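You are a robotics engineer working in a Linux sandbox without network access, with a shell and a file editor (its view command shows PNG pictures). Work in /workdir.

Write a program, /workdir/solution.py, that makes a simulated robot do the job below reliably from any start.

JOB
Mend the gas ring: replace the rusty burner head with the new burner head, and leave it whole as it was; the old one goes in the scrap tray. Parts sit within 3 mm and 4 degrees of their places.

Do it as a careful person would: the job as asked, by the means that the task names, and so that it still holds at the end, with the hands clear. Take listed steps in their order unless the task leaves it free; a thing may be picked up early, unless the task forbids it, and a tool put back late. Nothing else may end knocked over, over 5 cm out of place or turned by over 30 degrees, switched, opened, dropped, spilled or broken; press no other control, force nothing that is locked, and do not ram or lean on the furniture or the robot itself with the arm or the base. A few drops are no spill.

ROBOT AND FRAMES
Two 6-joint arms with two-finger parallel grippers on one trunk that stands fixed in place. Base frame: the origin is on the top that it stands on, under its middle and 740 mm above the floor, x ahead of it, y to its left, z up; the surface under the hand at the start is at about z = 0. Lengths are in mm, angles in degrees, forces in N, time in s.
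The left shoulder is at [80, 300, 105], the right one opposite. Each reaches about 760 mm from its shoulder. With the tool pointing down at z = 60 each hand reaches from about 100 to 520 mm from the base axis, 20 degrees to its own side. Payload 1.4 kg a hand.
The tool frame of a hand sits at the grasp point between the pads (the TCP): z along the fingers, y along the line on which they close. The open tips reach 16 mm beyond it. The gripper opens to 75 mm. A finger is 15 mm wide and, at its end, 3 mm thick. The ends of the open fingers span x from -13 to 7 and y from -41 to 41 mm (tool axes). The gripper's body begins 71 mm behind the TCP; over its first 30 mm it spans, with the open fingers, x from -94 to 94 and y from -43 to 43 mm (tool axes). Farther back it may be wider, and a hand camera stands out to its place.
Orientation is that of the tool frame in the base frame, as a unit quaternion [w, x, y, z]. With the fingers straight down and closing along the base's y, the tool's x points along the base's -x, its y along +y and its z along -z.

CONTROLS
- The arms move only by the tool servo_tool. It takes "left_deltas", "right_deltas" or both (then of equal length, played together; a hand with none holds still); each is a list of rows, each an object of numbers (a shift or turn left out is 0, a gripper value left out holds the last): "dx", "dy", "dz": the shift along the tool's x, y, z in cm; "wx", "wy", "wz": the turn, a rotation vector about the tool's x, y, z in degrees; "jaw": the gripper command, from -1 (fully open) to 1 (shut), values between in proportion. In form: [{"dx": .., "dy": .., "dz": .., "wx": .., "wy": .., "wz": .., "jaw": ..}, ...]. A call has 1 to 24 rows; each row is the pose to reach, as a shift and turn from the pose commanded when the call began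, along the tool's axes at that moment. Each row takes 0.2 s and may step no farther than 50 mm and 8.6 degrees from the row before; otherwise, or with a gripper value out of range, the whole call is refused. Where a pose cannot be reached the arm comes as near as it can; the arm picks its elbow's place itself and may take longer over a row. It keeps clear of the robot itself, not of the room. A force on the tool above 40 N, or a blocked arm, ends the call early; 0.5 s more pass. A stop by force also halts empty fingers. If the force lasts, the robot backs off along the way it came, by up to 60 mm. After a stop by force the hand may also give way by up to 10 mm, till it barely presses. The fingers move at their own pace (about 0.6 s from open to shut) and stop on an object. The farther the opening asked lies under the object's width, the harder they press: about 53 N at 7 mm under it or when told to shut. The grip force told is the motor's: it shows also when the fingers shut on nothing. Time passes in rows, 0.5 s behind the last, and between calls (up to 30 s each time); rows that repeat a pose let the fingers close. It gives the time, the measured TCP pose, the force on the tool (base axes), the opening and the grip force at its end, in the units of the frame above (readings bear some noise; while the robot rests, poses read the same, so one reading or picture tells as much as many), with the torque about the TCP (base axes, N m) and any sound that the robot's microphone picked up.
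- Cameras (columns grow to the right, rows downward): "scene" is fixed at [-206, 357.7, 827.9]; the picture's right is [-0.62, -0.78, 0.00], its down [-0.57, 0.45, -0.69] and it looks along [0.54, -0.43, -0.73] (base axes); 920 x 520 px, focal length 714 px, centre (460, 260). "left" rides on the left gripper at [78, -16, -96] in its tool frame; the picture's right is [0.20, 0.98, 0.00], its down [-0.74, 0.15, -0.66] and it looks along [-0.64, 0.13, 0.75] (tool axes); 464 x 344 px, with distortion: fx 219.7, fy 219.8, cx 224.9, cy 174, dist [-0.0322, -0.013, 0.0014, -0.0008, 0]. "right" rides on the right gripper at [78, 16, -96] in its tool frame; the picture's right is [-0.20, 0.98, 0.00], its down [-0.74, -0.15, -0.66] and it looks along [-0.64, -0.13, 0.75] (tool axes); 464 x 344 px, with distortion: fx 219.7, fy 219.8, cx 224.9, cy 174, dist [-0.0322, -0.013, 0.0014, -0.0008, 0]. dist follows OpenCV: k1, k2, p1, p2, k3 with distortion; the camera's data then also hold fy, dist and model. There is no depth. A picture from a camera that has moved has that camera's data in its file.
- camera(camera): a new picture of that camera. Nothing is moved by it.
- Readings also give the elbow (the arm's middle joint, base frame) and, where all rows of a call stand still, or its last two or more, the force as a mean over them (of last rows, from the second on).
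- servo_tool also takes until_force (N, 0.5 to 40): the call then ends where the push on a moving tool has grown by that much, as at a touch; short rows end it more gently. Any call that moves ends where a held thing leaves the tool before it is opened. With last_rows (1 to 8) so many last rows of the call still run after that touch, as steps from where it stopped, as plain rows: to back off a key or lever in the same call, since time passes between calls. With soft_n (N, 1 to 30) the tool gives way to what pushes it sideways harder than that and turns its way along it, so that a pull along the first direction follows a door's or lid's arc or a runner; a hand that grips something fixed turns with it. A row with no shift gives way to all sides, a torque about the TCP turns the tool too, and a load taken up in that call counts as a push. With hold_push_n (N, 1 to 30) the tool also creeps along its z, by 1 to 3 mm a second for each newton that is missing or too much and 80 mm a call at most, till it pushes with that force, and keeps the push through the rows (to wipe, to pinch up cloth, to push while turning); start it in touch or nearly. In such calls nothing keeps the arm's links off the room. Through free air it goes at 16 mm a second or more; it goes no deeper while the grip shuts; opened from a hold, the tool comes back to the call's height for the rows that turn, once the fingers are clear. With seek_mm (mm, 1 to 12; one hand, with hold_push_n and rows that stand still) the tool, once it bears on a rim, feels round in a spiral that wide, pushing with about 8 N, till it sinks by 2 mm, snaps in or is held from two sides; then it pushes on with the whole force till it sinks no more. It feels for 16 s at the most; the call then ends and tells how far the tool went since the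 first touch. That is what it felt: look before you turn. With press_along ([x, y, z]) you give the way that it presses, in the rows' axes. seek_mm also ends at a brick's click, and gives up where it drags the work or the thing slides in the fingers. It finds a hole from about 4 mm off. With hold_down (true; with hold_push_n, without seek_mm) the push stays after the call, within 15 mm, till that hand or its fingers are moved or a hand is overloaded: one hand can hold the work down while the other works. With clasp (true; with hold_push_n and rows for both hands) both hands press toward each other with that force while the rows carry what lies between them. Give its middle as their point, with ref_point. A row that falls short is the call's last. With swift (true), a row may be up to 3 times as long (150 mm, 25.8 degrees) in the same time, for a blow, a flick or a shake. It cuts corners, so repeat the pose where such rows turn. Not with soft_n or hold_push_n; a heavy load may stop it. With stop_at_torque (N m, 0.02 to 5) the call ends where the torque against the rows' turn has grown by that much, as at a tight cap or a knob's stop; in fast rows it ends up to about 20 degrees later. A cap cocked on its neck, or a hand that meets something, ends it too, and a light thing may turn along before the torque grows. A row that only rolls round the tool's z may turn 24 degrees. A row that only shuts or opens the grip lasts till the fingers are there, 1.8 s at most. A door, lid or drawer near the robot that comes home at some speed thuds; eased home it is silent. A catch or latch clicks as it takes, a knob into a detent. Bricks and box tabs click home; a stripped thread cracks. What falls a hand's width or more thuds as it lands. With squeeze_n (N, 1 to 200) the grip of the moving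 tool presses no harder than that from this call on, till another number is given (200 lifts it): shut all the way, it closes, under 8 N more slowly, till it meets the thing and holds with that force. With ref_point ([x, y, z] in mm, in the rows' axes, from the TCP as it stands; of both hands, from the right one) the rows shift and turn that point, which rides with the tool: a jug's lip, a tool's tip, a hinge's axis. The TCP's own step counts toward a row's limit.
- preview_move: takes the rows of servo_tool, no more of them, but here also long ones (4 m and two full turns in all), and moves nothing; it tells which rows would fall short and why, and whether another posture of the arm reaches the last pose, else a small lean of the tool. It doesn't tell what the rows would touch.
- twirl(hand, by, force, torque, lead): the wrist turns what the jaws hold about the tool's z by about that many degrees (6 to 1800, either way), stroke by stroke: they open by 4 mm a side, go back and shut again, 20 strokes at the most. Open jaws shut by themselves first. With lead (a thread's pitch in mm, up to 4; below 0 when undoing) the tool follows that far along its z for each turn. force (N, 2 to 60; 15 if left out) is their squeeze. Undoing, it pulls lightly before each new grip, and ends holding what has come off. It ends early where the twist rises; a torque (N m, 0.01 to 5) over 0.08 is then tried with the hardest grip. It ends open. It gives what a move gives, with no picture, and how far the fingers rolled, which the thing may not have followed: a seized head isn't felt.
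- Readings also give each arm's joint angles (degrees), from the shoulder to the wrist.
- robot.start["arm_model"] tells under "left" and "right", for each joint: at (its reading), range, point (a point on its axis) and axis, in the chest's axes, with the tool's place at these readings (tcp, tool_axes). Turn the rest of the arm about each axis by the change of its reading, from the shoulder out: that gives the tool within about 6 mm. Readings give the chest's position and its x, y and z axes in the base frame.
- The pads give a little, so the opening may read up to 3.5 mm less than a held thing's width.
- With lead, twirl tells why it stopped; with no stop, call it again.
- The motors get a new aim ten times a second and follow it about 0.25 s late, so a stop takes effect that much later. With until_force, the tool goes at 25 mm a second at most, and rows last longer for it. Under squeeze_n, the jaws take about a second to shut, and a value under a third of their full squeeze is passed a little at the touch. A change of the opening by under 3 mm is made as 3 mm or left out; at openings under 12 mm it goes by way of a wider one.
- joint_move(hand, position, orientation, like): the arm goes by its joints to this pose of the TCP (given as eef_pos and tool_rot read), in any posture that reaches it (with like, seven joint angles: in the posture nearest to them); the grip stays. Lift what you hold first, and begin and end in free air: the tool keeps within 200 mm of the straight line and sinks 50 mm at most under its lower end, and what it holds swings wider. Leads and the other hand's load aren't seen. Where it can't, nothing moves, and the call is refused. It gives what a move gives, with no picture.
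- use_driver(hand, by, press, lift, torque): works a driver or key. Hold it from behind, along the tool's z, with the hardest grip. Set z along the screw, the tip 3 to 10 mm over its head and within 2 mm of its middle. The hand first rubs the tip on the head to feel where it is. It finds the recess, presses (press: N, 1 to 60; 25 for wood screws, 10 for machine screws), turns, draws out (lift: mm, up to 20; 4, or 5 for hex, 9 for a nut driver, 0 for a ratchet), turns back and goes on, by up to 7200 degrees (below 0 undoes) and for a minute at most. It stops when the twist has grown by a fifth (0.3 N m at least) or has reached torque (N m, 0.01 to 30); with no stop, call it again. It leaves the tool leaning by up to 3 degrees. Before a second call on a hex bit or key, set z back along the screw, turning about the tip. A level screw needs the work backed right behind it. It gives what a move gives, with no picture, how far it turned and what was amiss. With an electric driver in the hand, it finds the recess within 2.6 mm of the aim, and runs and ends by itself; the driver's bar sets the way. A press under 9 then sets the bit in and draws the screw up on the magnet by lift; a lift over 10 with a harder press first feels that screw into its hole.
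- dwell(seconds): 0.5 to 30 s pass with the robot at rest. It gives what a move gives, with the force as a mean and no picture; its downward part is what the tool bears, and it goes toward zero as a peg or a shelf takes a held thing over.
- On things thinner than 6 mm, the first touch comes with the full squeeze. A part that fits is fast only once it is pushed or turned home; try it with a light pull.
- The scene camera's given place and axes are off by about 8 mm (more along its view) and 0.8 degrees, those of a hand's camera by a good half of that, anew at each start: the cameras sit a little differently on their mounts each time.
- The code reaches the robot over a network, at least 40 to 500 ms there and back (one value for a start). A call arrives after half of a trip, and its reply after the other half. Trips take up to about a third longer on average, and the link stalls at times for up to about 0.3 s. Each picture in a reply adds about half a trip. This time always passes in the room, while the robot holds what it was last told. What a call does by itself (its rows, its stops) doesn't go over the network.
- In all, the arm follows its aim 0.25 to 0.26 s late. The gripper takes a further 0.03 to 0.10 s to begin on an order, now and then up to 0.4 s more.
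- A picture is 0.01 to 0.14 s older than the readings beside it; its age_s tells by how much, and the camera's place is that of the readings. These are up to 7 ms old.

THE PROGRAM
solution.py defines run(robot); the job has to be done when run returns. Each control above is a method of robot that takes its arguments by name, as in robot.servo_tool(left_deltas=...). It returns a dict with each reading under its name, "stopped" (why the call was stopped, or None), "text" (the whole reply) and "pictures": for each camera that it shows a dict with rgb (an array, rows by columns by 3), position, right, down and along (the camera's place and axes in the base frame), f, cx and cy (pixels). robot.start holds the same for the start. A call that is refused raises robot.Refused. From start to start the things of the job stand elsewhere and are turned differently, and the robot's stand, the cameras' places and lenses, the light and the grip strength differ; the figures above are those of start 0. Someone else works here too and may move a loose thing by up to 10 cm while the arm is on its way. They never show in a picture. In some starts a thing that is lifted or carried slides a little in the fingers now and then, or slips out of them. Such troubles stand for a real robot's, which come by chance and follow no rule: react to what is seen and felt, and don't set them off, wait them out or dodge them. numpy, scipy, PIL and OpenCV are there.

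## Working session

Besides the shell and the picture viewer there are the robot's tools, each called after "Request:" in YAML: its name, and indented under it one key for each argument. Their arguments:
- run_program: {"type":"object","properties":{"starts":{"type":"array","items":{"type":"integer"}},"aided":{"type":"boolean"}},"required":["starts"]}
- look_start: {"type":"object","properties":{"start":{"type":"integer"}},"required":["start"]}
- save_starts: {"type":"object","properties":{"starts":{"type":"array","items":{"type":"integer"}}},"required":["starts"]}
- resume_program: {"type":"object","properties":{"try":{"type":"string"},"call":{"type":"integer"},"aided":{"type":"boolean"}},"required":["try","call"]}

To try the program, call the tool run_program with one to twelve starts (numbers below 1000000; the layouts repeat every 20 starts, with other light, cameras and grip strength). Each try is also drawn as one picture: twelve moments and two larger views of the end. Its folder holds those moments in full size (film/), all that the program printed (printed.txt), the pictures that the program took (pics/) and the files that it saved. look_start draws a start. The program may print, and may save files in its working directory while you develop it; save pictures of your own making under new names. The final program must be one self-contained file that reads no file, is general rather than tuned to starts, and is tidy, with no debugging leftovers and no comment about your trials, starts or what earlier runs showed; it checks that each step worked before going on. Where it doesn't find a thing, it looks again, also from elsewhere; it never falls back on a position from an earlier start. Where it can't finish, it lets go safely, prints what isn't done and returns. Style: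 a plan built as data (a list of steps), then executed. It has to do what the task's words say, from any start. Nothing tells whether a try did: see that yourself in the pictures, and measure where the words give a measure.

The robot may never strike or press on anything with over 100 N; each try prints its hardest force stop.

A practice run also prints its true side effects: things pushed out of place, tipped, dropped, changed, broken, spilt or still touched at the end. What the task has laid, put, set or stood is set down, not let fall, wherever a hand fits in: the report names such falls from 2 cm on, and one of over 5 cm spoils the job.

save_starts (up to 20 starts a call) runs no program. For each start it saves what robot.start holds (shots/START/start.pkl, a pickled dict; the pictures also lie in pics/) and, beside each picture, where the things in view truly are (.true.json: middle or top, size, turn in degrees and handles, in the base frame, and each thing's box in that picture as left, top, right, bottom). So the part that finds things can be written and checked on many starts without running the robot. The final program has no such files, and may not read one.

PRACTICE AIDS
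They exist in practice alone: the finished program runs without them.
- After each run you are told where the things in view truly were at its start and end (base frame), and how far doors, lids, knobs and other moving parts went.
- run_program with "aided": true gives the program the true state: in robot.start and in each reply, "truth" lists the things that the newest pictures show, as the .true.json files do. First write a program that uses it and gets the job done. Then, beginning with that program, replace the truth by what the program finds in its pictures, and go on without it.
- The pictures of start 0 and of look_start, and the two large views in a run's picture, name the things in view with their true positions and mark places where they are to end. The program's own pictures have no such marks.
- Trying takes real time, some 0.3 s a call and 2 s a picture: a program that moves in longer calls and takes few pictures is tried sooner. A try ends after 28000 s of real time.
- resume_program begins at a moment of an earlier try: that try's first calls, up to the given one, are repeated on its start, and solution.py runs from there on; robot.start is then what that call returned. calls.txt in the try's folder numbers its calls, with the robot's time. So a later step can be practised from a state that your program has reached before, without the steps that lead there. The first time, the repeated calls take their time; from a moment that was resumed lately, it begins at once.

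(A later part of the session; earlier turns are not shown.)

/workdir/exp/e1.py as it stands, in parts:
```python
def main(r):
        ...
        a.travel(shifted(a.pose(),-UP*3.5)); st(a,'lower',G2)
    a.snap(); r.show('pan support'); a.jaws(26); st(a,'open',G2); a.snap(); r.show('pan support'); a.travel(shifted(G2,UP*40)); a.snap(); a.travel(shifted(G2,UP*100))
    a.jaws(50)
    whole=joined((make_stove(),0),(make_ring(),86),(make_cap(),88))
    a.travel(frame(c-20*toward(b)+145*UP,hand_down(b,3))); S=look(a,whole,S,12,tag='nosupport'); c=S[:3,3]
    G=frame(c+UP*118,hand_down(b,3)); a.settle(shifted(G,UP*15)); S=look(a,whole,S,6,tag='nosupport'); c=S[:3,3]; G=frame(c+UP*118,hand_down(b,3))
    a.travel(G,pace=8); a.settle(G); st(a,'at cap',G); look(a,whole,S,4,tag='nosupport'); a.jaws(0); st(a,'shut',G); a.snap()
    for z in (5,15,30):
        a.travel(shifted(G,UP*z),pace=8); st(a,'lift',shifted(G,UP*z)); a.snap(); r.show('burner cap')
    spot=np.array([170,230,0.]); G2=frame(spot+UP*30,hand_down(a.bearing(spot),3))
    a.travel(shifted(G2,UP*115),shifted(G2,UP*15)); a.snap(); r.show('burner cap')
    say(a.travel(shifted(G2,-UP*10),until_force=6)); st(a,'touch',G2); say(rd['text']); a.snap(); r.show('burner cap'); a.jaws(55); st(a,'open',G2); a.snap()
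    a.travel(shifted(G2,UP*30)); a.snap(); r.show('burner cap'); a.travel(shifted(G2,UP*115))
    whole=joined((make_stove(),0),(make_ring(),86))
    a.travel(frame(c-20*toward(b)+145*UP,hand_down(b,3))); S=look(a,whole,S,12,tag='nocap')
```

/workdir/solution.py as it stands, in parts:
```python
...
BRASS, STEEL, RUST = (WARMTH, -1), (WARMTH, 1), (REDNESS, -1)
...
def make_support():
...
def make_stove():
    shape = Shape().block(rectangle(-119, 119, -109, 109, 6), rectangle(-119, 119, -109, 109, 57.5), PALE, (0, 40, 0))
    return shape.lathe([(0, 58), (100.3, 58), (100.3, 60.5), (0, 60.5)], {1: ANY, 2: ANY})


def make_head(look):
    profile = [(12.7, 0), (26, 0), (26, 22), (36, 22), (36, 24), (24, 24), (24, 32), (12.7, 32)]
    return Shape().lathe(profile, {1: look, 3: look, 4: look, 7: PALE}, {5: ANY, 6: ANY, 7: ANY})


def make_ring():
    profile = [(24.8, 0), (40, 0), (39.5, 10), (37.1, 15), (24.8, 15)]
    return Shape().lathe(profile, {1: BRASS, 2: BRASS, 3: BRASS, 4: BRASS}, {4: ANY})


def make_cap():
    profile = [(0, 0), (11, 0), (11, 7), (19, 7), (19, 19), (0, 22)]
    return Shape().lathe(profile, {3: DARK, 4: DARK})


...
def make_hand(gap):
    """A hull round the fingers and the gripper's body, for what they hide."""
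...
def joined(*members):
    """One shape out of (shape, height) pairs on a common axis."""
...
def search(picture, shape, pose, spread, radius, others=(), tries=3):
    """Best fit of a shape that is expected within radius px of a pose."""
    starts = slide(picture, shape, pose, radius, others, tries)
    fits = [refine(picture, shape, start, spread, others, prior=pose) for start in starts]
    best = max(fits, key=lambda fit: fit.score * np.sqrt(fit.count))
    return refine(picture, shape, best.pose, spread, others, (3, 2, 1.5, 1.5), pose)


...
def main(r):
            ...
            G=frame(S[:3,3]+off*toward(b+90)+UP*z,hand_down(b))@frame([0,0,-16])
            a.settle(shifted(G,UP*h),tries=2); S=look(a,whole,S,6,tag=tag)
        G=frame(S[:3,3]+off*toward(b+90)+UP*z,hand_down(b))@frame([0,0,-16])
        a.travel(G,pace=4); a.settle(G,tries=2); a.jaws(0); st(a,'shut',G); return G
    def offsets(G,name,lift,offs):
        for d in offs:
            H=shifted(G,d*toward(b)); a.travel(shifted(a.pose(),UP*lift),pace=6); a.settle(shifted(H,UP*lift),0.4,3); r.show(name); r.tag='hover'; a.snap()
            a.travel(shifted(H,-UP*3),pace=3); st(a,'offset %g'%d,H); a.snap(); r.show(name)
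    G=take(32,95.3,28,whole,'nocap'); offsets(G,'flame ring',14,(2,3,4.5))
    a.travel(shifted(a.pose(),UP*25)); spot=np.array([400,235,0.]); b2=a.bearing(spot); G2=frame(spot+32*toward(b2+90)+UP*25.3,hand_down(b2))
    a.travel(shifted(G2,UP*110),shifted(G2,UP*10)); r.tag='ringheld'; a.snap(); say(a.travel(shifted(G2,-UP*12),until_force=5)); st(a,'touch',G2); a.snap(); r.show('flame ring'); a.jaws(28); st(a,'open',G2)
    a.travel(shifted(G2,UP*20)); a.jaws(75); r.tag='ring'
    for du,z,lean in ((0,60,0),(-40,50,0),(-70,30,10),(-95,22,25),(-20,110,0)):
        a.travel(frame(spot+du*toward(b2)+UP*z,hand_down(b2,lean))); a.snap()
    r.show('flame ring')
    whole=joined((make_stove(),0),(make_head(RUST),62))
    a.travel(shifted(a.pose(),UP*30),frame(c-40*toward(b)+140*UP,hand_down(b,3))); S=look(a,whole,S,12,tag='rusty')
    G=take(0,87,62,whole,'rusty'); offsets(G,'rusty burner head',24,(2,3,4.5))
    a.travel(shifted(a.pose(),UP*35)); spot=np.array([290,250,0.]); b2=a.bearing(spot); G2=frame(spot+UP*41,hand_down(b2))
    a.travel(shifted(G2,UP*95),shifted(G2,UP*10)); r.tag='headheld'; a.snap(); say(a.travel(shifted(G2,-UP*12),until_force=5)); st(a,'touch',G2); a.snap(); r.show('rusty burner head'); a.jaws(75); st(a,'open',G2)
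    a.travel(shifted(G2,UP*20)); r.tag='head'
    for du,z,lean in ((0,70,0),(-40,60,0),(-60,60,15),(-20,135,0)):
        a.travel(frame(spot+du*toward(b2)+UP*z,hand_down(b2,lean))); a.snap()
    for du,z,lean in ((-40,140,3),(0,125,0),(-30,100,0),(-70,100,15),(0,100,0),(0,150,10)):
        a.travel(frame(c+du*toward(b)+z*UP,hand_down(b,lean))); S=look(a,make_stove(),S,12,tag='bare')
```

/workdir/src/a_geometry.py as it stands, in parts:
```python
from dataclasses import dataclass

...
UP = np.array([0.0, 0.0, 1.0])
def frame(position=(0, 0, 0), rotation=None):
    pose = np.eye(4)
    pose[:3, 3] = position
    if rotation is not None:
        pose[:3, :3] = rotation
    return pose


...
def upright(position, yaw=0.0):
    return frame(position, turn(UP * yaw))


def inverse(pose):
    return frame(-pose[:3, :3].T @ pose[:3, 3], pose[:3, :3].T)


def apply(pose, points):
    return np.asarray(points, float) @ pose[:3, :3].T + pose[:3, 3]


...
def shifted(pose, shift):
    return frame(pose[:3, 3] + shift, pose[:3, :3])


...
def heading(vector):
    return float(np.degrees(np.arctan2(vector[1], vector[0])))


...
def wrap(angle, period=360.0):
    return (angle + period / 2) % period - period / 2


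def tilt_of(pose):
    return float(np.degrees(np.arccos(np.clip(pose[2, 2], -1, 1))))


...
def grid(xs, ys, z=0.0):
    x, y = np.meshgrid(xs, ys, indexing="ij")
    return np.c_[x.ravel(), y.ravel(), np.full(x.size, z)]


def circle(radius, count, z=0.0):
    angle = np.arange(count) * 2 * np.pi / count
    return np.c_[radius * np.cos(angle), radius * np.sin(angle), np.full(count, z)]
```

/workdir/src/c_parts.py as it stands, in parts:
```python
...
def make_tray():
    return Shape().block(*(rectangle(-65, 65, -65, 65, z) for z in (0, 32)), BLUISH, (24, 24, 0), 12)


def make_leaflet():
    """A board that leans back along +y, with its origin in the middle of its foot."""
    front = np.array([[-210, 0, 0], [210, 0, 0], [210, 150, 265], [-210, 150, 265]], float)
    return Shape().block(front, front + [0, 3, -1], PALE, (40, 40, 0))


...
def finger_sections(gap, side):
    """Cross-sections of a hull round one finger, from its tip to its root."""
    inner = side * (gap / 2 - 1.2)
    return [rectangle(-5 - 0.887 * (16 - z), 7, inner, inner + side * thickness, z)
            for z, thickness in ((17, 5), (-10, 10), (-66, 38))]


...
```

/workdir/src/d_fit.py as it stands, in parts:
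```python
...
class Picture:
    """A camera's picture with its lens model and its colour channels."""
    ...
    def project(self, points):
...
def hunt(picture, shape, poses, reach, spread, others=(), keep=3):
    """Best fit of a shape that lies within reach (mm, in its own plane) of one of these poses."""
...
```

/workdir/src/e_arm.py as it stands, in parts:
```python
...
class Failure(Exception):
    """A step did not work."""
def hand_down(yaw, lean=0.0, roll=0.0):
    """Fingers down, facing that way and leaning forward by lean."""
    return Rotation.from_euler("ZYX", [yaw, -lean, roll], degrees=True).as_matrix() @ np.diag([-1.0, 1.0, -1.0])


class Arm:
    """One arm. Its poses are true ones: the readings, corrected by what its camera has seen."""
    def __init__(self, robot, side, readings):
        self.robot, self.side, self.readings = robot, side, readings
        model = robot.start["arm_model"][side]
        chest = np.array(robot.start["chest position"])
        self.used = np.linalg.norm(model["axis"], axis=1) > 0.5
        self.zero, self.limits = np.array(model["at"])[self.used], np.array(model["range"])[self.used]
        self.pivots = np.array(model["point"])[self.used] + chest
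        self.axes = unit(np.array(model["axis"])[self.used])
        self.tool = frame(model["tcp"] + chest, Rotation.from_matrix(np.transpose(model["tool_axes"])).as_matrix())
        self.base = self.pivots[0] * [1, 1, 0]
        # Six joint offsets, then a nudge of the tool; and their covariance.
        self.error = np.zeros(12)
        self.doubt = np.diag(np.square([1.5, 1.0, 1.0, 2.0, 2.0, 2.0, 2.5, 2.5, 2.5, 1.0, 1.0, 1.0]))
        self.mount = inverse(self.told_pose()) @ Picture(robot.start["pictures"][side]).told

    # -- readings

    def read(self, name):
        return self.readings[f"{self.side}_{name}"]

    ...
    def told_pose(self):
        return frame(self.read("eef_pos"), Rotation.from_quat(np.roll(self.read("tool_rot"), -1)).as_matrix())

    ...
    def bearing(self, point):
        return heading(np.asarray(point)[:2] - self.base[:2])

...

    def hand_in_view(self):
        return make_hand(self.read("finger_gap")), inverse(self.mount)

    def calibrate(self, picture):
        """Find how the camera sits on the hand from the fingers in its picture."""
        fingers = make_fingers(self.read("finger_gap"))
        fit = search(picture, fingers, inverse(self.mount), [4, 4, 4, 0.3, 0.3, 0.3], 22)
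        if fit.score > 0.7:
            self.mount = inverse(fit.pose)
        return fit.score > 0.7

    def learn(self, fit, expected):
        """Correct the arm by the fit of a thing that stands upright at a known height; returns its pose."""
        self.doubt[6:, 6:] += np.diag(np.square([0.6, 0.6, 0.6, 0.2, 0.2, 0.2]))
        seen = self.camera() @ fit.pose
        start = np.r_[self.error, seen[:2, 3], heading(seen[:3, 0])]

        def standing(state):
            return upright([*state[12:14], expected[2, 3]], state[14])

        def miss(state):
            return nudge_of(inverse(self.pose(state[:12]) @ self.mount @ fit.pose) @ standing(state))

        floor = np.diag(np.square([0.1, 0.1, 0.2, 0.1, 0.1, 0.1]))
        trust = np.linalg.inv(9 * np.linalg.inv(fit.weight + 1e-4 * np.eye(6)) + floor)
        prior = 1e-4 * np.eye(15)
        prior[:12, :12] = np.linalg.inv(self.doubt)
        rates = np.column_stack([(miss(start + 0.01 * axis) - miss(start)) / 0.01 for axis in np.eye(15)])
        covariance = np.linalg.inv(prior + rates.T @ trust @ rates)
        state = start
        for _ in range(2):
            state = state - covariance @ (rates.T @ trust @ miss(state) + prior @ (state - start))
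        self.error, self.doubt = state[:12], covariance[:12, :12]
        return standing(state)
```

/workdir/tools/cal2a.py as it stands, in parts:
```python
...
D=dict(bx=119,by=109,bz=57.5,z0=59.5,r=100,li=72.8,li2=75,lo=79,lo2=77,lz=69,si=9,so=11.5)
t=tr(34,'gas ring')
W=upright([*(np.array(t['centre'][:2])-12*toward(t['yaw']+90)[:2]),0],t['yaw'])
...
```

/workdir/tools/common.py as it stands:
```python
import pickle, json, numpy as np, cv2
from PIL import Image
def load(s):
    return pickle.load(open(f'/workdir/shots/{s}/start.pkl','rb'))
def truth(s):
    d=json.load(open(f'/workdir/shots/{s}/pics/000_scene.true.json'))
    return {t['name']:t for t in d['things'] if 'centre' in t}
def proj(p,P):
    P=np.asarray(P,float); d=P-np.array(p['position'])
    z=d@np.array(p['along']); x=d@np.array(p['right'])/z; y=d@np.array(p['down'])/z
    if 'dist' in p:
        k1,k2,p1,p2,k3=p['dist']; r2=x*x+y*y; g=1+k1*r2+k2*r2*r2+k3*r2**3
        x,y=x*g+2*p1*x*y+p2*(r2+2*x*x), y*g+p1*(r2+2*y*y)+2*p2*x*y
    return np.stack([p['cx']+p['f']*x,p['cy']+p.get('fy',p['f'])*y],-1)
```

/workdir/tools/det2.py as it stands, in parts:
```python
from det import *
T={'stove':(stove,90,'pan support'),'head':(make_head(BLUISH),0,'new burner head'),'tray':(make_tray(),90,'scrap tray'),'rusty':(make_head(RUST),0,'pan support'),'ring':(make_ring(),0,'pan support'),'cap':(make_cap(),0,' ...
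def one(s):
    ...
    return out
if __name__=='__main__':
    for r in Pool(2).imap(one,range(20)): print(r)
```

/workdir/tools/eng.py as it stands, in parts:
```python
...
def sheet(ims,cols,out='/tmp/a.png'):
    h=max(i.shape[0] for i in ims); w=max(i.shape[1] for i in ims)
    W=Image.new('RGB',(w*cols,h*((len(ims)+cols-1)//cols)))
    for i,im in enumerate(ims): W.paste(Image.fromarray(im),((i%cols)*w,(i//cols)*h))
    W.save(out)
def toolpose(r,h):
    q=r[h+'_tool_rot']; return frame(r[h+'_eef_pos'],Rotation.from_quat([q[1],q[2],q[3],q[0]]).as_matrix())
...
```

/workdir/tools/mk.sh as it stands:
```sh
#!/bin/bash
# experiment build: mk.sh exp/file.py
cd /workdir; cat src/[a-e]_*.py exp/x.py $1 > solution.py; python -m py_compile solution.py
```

```bash
cd /workdir
python - <<'E'
s=open('/workdir/src/d_fit.py').read()
s+='''

def seek(picture, camera, shape, period, places, reach, spread, others=(), yaws=None):
    """Best fit of a shape that stands within reach of one of these places, however it is turned."""
    eye = inverse(camera)
    yaws = np.arange(0, min(period, 90) or 1, 22.5) if yaws is None else yaws
    fit = hunt(picture, shape, [eye @ upright(place, yaw) for place in places for yaw in yaws], reach, spread, others, 8)
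    if period and fit.count:
        turned = [fit.pose @ upright(0, yaw) for yaw in np.arange(0, period, 6)]
        fit = hunt(picture, shape, turned, 10, spread, others)
    return fit
'''
open('/workdir/src/d_fit.py','w').write(s)
s=open('/workdir/src/e_arm.py').read()
s=s.replace('''fit = search(picture, fingers, inverse(self.mount), [4, 4, 4, 0.3, 0.3, 0.3], 22)''','''fit = hunt(picture, fingers, [inverse(self.mount)], 14, [4, 4, 4, 0.3, 0.3, 0.3])''')
s=s.replace("def learn(self, fit, expected):","def learn(self, fit, height):").replace("expected[2, 3]","height")
s=s.replace('''        self.mount = inverse(self.told_pose()) @ Picture(robot.start["pictures"][side]).told
''','''        self.mount = inverse(self.told_pose()) @ Picture(robot.start["pictures"][side]).told
        self.load, self.held = None, None    # the part in the fingers, and its pose in the tool's frame
''')
s=s.replace('''    def hand_in_view(self):
        return make_hand(self.read("finger_gap")), inverse(self.mount)
''','''    def hand_in_view(self):
        return make_hand(self.read("finger_gap")), inverse(self.mount)
''')
open('/workdir/src/e_arm.py','w').write(s)
E
cat > src/f_bench.py <<'E'


# ---------------------------------------------------------------- what stands where

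PAD = np.array([1.0, 0.0, 12.0])    # where the fingertips bear, in the tool's frame
TRAY_FLOOR = 4.0


@dataclass(eq=False)
class Thing:
    name: str
    shape: Shape
    boxes: list                # its bulk, as rounded boxes: (y of the middle, half x, half y, rounding, top)
    period: float = 0.0        # the turn after which it looks the same; 0 if it is round
    pose: np.ndarray = None
    doubt: float = 0.0         # how far off that pose may be


class Part(Thing):
    """A part of the burner, and how it is held."""

    def __init__(self, name, shape, radius, height, seat, entry, tips, width, opening, sites=((0, 0, 0),), period=0):
        super().__init__(name, shape, [(0, radius, radius, radius, height)], period)
        self.radius, self.height = radius, height
        self.seat = frame(UP * seat)                # its pose on the gas ring
        self.entry = entry                          # how far it sinks over what locates it there
        self.tips = tips                            # height of the fingertips on it
        self.width, self.opening = width, opening   # of the fingers, shut on it and clear of it
        self.sites = sites                          # where the fingers take it: (x, y, the way they face)
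        self.hull = np.vstack([circle(radius, 24, z) for z in (0, height)])

    def grip(self, site, lean):
        """The tool's pose in the part's frame."""
        height = self.tips + 4 * np.cos(np.radians(lean)) + 5 * np.sin(np.radians(lean))
        return frame([*site[:2], height], hand_down(site[2], lean)) @ frame(-PAD)


def hand_points(gap):
    """Points on the underside of the hand, in the tool's frame."""
    points = [grid(np.linspace(-94, 94, 9), np.linspace(-45, 45, 4), -71),
              grid(np.linspace(-60, 22, 4), [-90, -68, 68, 90], -62)]
    for side in (-1, 1):
        tip, knee, root = finger_sections(gap, side)
        points += [*np.linspace(tip, knee, 3), *np.linspace(knee, root, 6)[1:]]
    return np.vstack(points)


class Bench:
    """The things of the job, as far as they have been seen."""

    def __init__(self, bases):
        self.stove = Thing("gas ring", make_stove(), [(0, 122, 112, 6, 62), (0, 100, 136, 0, 46),
                                                      (0, 80, 80, 80, 70), (0, 12, 12, 12, 78)], 180)
        self.tray = Thing("scrap tray", make_tray(), [(0, 66, 66, 10, 32)], 90)
        self.leaflet = Thing("leaflet", make_leaflet(), [(97 + 10 * i, 212, 97 - 10 * i, 0, min(36 * (i + 1), 265))
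                                                         for i in range(8)], 360)
        heads = [Part(name, make_head(look), 36, 33, seat=62, entry=16, tips=25.2, width=46.4, opening=62)
                 for name, look in (("rusty burner head", RUST), ("new burner head", BLUISH))]
        ring = Part("flame ring", make_ring(), 40, 15, seat=86, entry=9, tips=9.3, width=15.1, opening=28,
                    sites=((0, 32.4, 0), (0, -32.4, 0)))
        cap = Part("burner cap", make_cap(), 19, 22, seat=88, entry=7, tips=13.5, width=36.5, opening=50)
        support = Part("pan support", make_support(), 95, 62, seat=62, entry=8, tips=44, width=4.6, opening=26,
                       sites=((-29, -29, 45),), period=90)
        self.stack = [heads[0], ring, cap, support]    # the parts that sit on the gas ring, from below
        self.things = {thing.name: thing for thing in (self.stove, self.tray, self.leaflet, heads[1], *self.stack)}
        self.fixtures = [Thing("post", None, [(0, 58, 58, 58, 150)], pose=frame(foot)) for foot in (*bases, (0, 0, 0))]
        self.barred = []                               # places on the table that turned out not to be bare

    def shape_of(self, thing):
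        if thing is not self.stove:
            return thing.shape
        return joined([(thing.shape, 0)] + [(part.shape, part.seat[2, 3]) for part in self.stack])

    def members(self, thing):
        return [thing, *self.stack] if thing is self.stove else [thing]

    def note(self, thing, pose, doubt=0.0):
        if thing.period and thing.pose is not None:
            change = heading(pose[:3, 0]) - heading(thing.pose[:3, 0])
            pose = pose @ upright(0, wrap(change, thing.period) - change)
        for member in self.members(thing):
            member.pose, member.doubt = pose if member is thing else pose @ member.seat, doubt

    def target(self, part, place):
        """The pose that a part is to have on the gas ring or in the tray."""
        return place.pose @ (part.seat if place is self.stove else frame(UP * TRAY_FLOOR))

    def standing(self, skip=()):
        return [thing for thing in self.things.values() if thing.pose is not None and thing not in skip]

    @staticmethod
    def distances(things, points):
        """For each box of these things: the horizontal distance of the points from it, and its top."""
        spans, tops = [np.full(len(points), 1e3)], [0.0]
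        for thing in things:
            flat = apply(inverse(upright(thing.pose[:3, 3], heading(thing.pose[:3, 0]))), points)[:, :2]
            for y, half_x, half_y, rounding, top in thing.boxes:
                beyond = np.abs(flat - [0, y]) - [half_x - rounding, half_y - rounding]
                spans.append(np.linalg.norm(beyond.clip(0), axis=1) - rounding - thing.doubt)
                tops.append(thing.pose[2, 3] + top + half_x * np.sin(np.radians(tilt_of(thing.pose))))
        return np.array(spans), np.array(tops)[:, None]

    def clearance(self, points, skip):
        spans, tops = self.distances(self.standing(skip) + self.fixtures, points)
        return float(np.maximum(spans, points[:, 2] - tops).min())

    def lift(self, points, skip, margin=15.0):
        """How far points have to rise to pass over everything."""
        spans, tops = self.distances(self.standing(skip), points)
        spans[0] = 0
        return float(np.where(spans < margin + 5, tops + margin - points[:, 2], 0).max().clip(0))

    def room(self, points, skip):
        """How far points on the table are from the nearest thing."""
        return self.distances(self.standing(skip) + self.fixtures + self.barred, points)[0].min(0)
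E
cat > src/g_plan.py <<'E'


# ---------------------------------------------------------------- choosing arms, grips and places

LEANS = (0, 8, 16, 24)
YAWS = (0, 20, -20, 40, -40, 60, -60, 80, -80)


@dataclass
class Leg:
    """One carry by one arm."""
    cost: float
    arm: Arm = None
    grip: np.ndarray = None      # the tool's pose in the part's frame
    source: np.ndarray = None    # the part's pose, turned about its axis to suit the grip
    place: Thing = None          # where it goes; None for the table
    target: np.ndarray = None


def cheapest(legs):
    return min(legs, key=lambda leg: leg.cost, default=Leg(np.inf))


class Planner:
    def __init__(self, bench, arms):
        self.bench, self.arms = bench, arms

    def turn_for(self, arm, part, grip, pose, place, fixed=False):
        """Turn a part's pose about its axis so that the hand has room and reach; returns (cost, pose)."""
        ahead = wrap(arm.bearing(pose[:3, 3]) - heading(-(pose @ grip)[:3, 0]))
        turns = [0, 90, -90, 180] if fixed and part.period else ahead + np.array(YAWS)
        skip, hand = [part, *self.bench.members(place)], hand_points(part.opening)
        options = []
        for angle in turns:
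            turned, askew = pose @ upright(0, angle), abs(wrap(angle - ahead))
            clearance = self.bench.clearance(apply(turned @ grip, hand), skip)
            if clearance > 3 and askew < 85:
                changed = 0.4 * bool(fixed and part.period and angle)
                options.append((max(0, 25 - clearance) / 6 + askew / 60 + changed, turned))
        best = np.inf, None
        for cost, turned in sorted(options, key=lambda option: option[0])[:4]:
            if cost < best[0]:
                points = np.vstack([apply(turned @ grip, hand), apply(turned, part.hull)])
                rise = max(35, self.bench.lift(points, [part]))
                slack = min(arm.slack(shifted(turned @ grip, UP * height)) for height in (0, rise))
                cost += max(0, 12 - slack) / 6 if slack > 2 else np.inf
                best = min(best, (cost, turned), key=lambda option: option[0])
        return best

    def takes(self, arm, part, pose, place):
        """The ways in which an arm can take a part from a pose, as legs that lead nowhere yet."""
        legs = []
        for site in part.sites:
            for lean in LEANS:
                grip = part.grip(site, lean)
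                cost, source = self.turn_for(arm, part, grip, pose, place, fixed=True)
                legs.append(Leg(cost + ((lean - 7) / 14) ** 2, arm, grip, source))
        return sorted((leg for leg in legs if leg.cost < np.inf), key=lambda leg: leg.cost)

    def lead(self, takes, part, place, pose):
        """The best of these takes for setting the part down at a pose."""
        best = Leg(np.inf)
        for take in takes:
            if take.cost < best.cost:
                cost, target = self.turn_for(take.arm, part, take.grip, pose, place, fixed=place is not None)
                best = cheapest([best, Leg(take.cost + cost, take.arm, take.grip, take.source, place, target)])
        return best

    def spots(self, part, users):
        """Free places on the table for these arms, the best first, each with its cost."""
        side = max(abs(arm.base[1]) for arm in self.arms) + 255 - part.radius
        points = grid(np.arange(100, 560, 12), np.arange(-side, side + 1, 12))
        room = self.bench.room(points, [part]) - part.radius
        cost = np.where(room > 18, (50 - room).clip(0) / 16, np.inf)
        cost += np.linalg.norm(points - part.pose[:3, 3], axis=1) / 400
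        for arm in self.arms:
            reach = np.linalg.norm(points - arm.base, axis=1)
            if arm in users:
                cost += np.where((reach > 170) & (reach < 530), ((reach - 320) / 130) ** 2, np.inf)
            else:
                cost += (600 - reach).clip(0) / 70
        while cost.min() < np.inf:
            best = cost.argmin()
            yield cost[best], frame(points[best])
            cost[np.linalg.norm(points - points[best], axis=1) < 30] = np.inf

    def to_table(self, takes, part, place=None):
        """A leg to a free place; with a place to go on to, one where the other arm can take over."""
        best = Leg(np.inf)
        if not takes:
            return best
        users = [arm for arm in self.arms if place or arm is takes[0].arm]
        for cost, spot in islice(self.spots(part, users), 30):
            if cost + takes[0].cost + 1 > best.cost:
                break
            leg = self.lead(takes, part, None, spot)
            for arm in users:
                if arm is not takes[0].arm and leg.cost + cost < best.cost:
                    cost += self.lead(self.takes(arm, part, spot, None), part, place, self.bench.target(part, place)).cost
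            leg.cost += cost
            best = cheapest([best, leg])
        return best

    def next_leg(self, part, place, arms):
        """The first carry, by one of these arms, that brings a part to a place (None: the table)."""
        start = self.bench.stove if part in self.bench.stack else None
        takes = [self.takes(arm, part, part.pose, start) for arm in arms]
        leg = Leg(np.inf)
        if place:
            leg = cheapest(self.lead(ways, part, place, self.bench.target(part, place)) for ways in takes)
        if leg.cost > 5:
            leg = cheapest([leg] + [self.to_table(ways, part, place) for ways in takes])
        if leg.cost == np.inf:
            raise Failure(f"no hand has the room and reach to move the {part.name}")
        return leg
E
sed -i 's/^from dataclasses import dataclass/from dataclasses import dataclass\nfrom itertools import islice/' src/a_geometry.py
cd tools && cat > simplan.py <<'E'
from eng import *
import time
from multiprocessing import Pool
cv2.setNumThreads(1)
class R: pass
def world(s):
    d=load(s); r=R(); r.start=d; rd=dict(d); arms=[Arm(r,h,rd) for h in('left','right')]
    b=Bench([a.base for a in arms]); t=truth(s)
    P=lambda n:upright([*t[n]['centre'][:2],0],t[n]['yaw'])
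    b.note(b.stove,upright([*t['pan support']['centre'][:2],0],t['gas ring']['yaw'])); b.note(b.tray,P('scrap tray'),20); b.note(b.leaflet,P('leaflet')@frame([0,-96,0]),20); b.note(b.things['new burner head'],P('new burner head'),20)
    return b,arms
def one(s):
    b,arms=world(s); pl=Planner(b,arms); out=f'{s:2d}'; t0=time.time(); marks=[]
    for name,place in [('pan support',None),('burner cap',None),('flame ring',None),('rusty burner head',b.tray),('new burner head',b.stove),('flame ring',b.stove),('burner cap',b.stove),('pan support',b.stove)]:
        p=b.things[name]
        for k in range(3):
            try: leg=pl.next_leg(p,place,arms)
            except Failure as e: out+=' FAIL '+name; return out,marks,b
            lean=180-tilt_of(leg.grip); dy=[wrap(heading(-(x@leg.grip)[:3,0])-leg.arm.bearing(x[:3,3])) for x in (leg.source,leg.target)]
            out+=f' |{name[:3]} {leg.arm.side[0].upper()}{lean:.0f} {leg.cost:.1f} {dy[0]:.0f}/{dy[1]:.0f}'+(f' ({leg.target[0,3]:.0f},{leg.target[1,3]:.0f})' if leg.place is None else '')
            if p in b.stack: b.stack.remove(p)
            if name.startswith('new') and k==0: marks.append((p.pose[:2,3],36,(90,90,255)))
            b.note(p,leg.target)
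            if leg.place is None: marks.append((leg.target[:2,3],p.radius,(0,0,0) if place is None else (255,0,0)))
            if leg.place is b.stove: b.stack.append(p)
            if leg.place is place: break
    return out+f' {time.time()-t0:.0f}s',marks,b
if __name__=='__main__':
    ims=[]
    for s,(r,marks,b) in enumerate(Pool(2).imap(one,range(20))):
        print(r); G=grid(np.arange(700,-70,-4.),np.arange(650,-600,-4.))
        for t in b.things.values(): t.doubt=0
        im=np.where((b.room(G,[])<=0)[:,None],150,240).repeat(3,1).astype(np.uint8).reshape(193,-1,3).copy()
        for c,rad,col in marks: cv2.circle(im,(int((650-c[1])/4),int((700-c[0])/4)),rad//4,col,1)
        cv2.putText(im,str(s),(3,15),0,0.5,(0,0,0),1); im[:,0]=0; im[0]=0; ims.append(im)
    sheet(ims,5)
E
export OMP_NUM_THREADS=1 OPENBLAS_NUM_THREADS=1; python simplan.py
```

```text
 0 |pan L8 1.0 -13/0 (340,452) |bur L8 1.9 0/0 (196,532) |fla L8 2.3 0/0 (508,349) |rus L8 1.5 0/0 (292,-39) |rus R8 0.3 20/0 |new L8 0.0 0/0 |fla L8 0.6 0/0 |bur L8 0.8 0/0 |pan L8 0.6 0/-13 5s
 1 |pan L8 1.6 26/0 (364,380) |bur L8 2.2 0/0 (268,520) |fla L8 1.9 0/0 (160,505) |rus R16 0.5 0/-0 |new R16 0.5 0/0 |fla L8 0.2 0/0 |bur L8 1.1 0/0 |pan L8 0.8 0/26 4s
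 2 |pan L8 1.3 -23/0 (376,380) |bur L8 1.8 0/-20 (280,520) |fla L8 1.6 0/0 (172,505) |rus R24 1.5 0/0 |new R24 1.5 -0/0 |fla L8 0.0 0/0 |bur L8 0.8 -20/0 |pan L8 1.0 0/-23 5s
 3 |pan L8 1.3 -29/0 (376,320) |bur L8 1.7 0/0 (304,472) |fla L8 1.4 0/0 (196,505) |rus R16 0.4 0/0 |new R16 0.4 0/0 |fla L8 0.0 0/0 |bur L8 0.7 0/0 |pan L8 1.0 0/-29 4s
 4 |pan L8 2.5 -13/40 (196,452) |bur L8 1.4 0/0 (364,412) |fla L8 1.4 0/0 (424,505) |rus L8 1.3 0/20 (172,-3) |rus R8 0.3 -20/0 |new L16 0.4 0/0 |fla L8 0.0 0/0 |bur L8 0.8 0/0 |pan L8 1.1 -50/-13 5s
 5 |pan L8 1.3 -28/0 (364,356) |bur L8 1.7 0/40 (292,508) |fla L8 1.5 0/0 (184,505) |rus R16 0.5 -0/0 |new R16 0.5 0/-0 |fla L8 0.0 0/0 |bur L8 0.7 40/0 |pan L8 1.0 0/-28 4s
 6 |pan L8 0.9 -14/0 (376,392) |bur L8 1.7 0/40 (268,520) |fla L8 1.5 0/0 (160,505) |rus R24 1.5 0/0 |new L8 0.0 0/0 |fla L8 0.0 0/0 |bur L8 0.7 40/0 |pan L8 0.6 0/-14 4s
 7 |pan L8 1.8 -42/0 (364,404) |bur L8 1.7 -0/40 (256,532) |fla L8 1.6 -0/0 (148,505) |rus R24 1.5 0/0 |new L16 0.4 0/0 |fla L8 0.0 0/-0 |bur L8 0.7 40/-0 |pan L8 1.5 -0/-42 4s
 8 |pan L16 2.4 -35/-0 (352,392) |bur R8 1.5 0/0 (352,-224) |fla R8 1.3 0/0 (340,-347) |rus R16 0.4 0/0 |new R8 1.2 60/0 |fla R8 0.3 0/0 |bur R8 0.5 0/0 |pan L16 1.4 -0/-35 3s
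 9 |pan L8 1.0 -16/0 (376,344) |bur L8 1.7 0/40 (304,496) |fla L8 1.4 0/0 (196,505) |rus R16 0.4 0/0 |new R16 0.7 20/0 |fla L8 0.0 0/0 |bur L8 0.7 40/0 |pan L8 0.7 0/-16 4s
10 |pan L8 1.2 -10/0 (376,368) |bur L16 2.3 0/-20 (280,508) |fla L16 2.1 0/0 (172,505) |rus R24 1.5 -0/0 |new R0 5.3 -20/20 (172,-63) |new L8 0.1 0/0 |fla L16 0.4 0/0 |bur L16 1.2 -20/0 |pan L8 0.9 0/-10 7s
11 |pan L8 2.0 -35/0 (388,368) |bur L8 1.6 0/0 (292,508) |fla L8 1.5 0/0 (184,505) |rus R16 0.8 -0/0 |new L8 0.0 0/0 |fla L8 0.0 0/0 |bur L8 0.6 0/0 |pan L8 1.2 0/-35 4s
12 |pan L16 2.9 -50/0 (412,452) |bur L8 1.8 0/0 (268,532) |fla L8 1.3 0/0 (160,505) |rus L8 0.6 0/0 (196,9) |rus R8 0.0 0/-0 |new L8 0.0 0/0 |fla L8 0.0 0/0 |bur L8 0.9 0/0 |pan L16 1.7 0/-50 5s
13 |pan L8 0.9 6/0 (340,392) |bur L8 1.7 0/0 (244,532) |fla L8 1.7 0/0 (136,505) |rus R24 1.5 -0/0 |new L16 0.8 0/0 |fla L8 0.0 0/0 |bur L8 0.6 0/0 |pan L8 0.5 0/6 4s
14 |pan L8 1.2 18/0 (340,416) |bur L8 2.0 0/40 (220,532) |fla L8 1.9 0/0 (112,505) |rus R16 0.7 0/0 |new R16 2.7 60/0 |fla L8 0.0 0/0 |bur L8 0.7 40/0 |pan L8 0.8 0/18 4s
15 |pan L8 5.3 -16/0 (304,-4) |bur L8 0.9 0/20 (316,472) |fla L8 0.9 0/0 (208,505) |rus L8 4.1 0/0 (184,-135) |rus R16 1.1 0/20 FAIL new burner head
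16 |pan L8 1.7 37/0 (352,416) |bur L8 1.4 0/0 (412,256) |fla L8 1.5 0/0 (184,505) |rus R16 0.6 0/0 |new R16 0.6 0/0 |fla L8 0.0 0/0 |bur L8 0.6 0/0 |pan L8 0.9 0/37 4s
17 |pan L8 1.4 -29/0 (352,380) |bur L8 1.6 0/20 (280,532) |fla L8 1.5 0/0 (172,505) |rus R24 1.5 0/0 |new L8 0.0 0/0 |fla L8 0.0 0/0 |bur L8 0.6 20/0 |pan L8 1.1 0/-29 4s
18 |pan L8 0.9 -7/0 (352,272) |bur R16 1.5 0/0 (340,-392) |fla L8 1.1 0/0 (328,457) |rus R8 0.1 0/0 |new R8 0.1 -0/0 |fla L8 0.0 0/0 |bur R16 0.4 0/0 |pan L8 0.5 0/-7 4s
19 |pan L8 1.2 -23/0 (352,428) |bur L8 1.6 0/0 (220,532) |fla L8 1.7 0/0 (112,505) |rus R24 2.1 0/-0 |new L0 1.3 0/0 |fla L8 0.0 0/0 |bur L8 0.6 0/0 |pan L8 0.9 0/-23 5s
```

View /tmp/a.png

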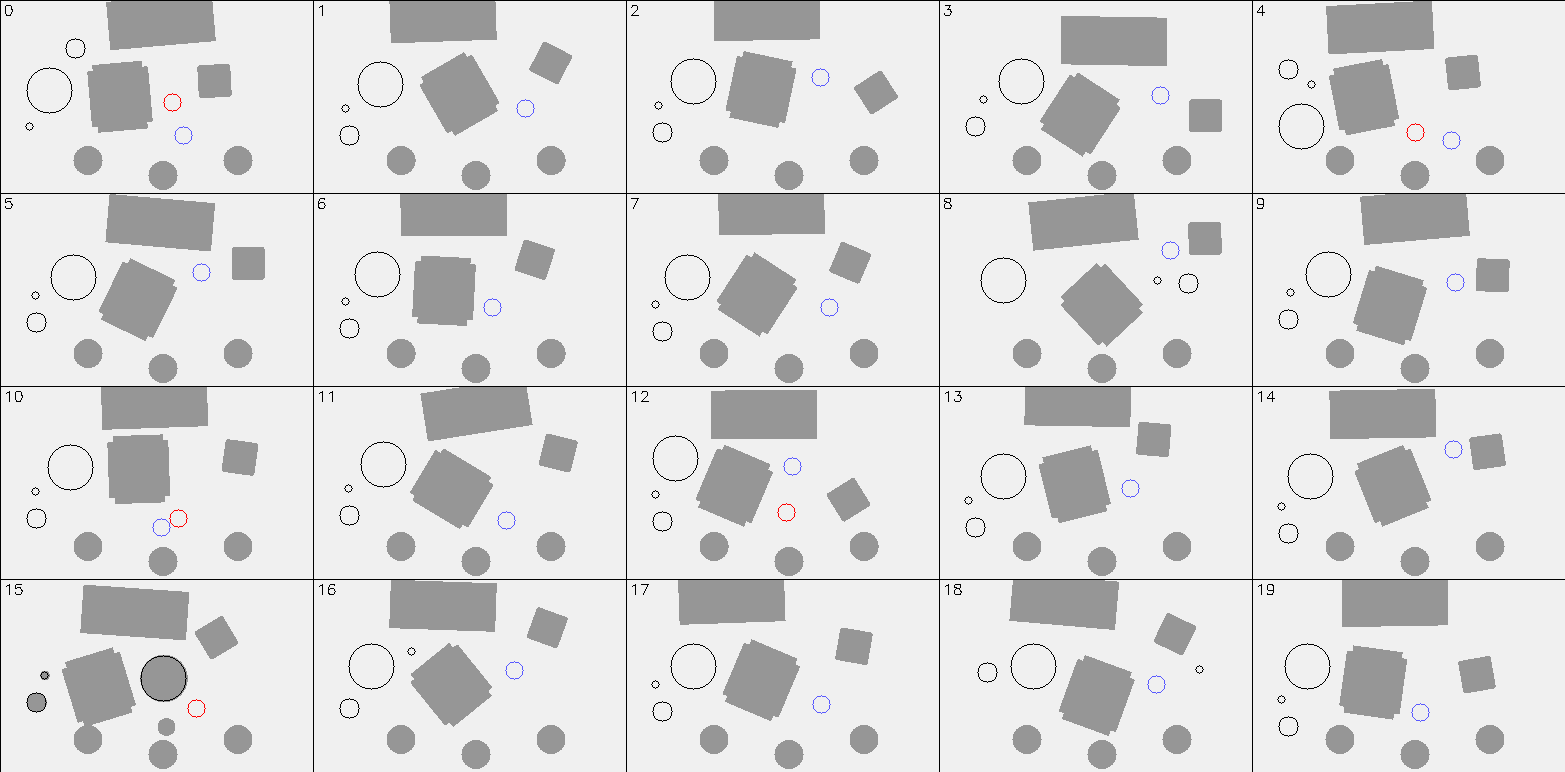

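```bash
cd /workdir/tools && python - <<'E'
from eng import *
ims=[]
def crop(s,c,pts,half=105,sc=4):
    d=load(s); p=Picture(d['pictures']['scene']); t=truth(s)
    e=inverse(p.told)
    # correct common shift with head
    f=seek(p,p.told,make_head(BLUISH),0,[[*t['new burner head']['centre'][:2],0]],50,[10,10,4,1.5,1.5,.01])
    off=p.project(f.pose[:3,3])-p.project(apply(e,[*t['new burner head']['centre'][:2],0]))
    im=cv2.resize((255*(p.rgb/255.)**0.6).astype(np.uint8),None,fx=sc,fy=sc,interpolation=cv2.INTER_CUBIC)
    for P,col in pts:
        for u in p.project(apply(e,P))+off: cv2.circle(im,tuple(np.round((u+.5)*sc).astype(int)),2,col,-1)
    u=(p.project(apply(e,c))+off).astype(int); x0,y0=max(0,u[0]-half),max(0,min(u[1]-half,520-2*half))
    return im[y0*sc:(y0+2*half)*sc,x0*sc:(x0+2*half)*sc]
for s,h in ((2,'right'),(11,'left'),(17,'right'),(14,'right')):
    T=toolpose(load(s),h); H=hand_points(75)
    ims.append(crop(s,apply(T,[0,0,-50]),[(apply(T,H[:36]),(255,0,0)),(apply(T,H[36:52]),(0,255,0)),(apply(T,H[52:]),(255,255,0))],80,4))
for s in (17,3):
    ims.append(crop(s,np.array([0,0,70.]),[(circle(52,24,0),(255,0,0)),(circle(52,24,50),(255,0,0)),(circle(42,24,100),(0,255,0)),(circle(28,24,150),(255,255,0))],80,4))
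sheet(ims,3)
E
```

```text
(no output)
```

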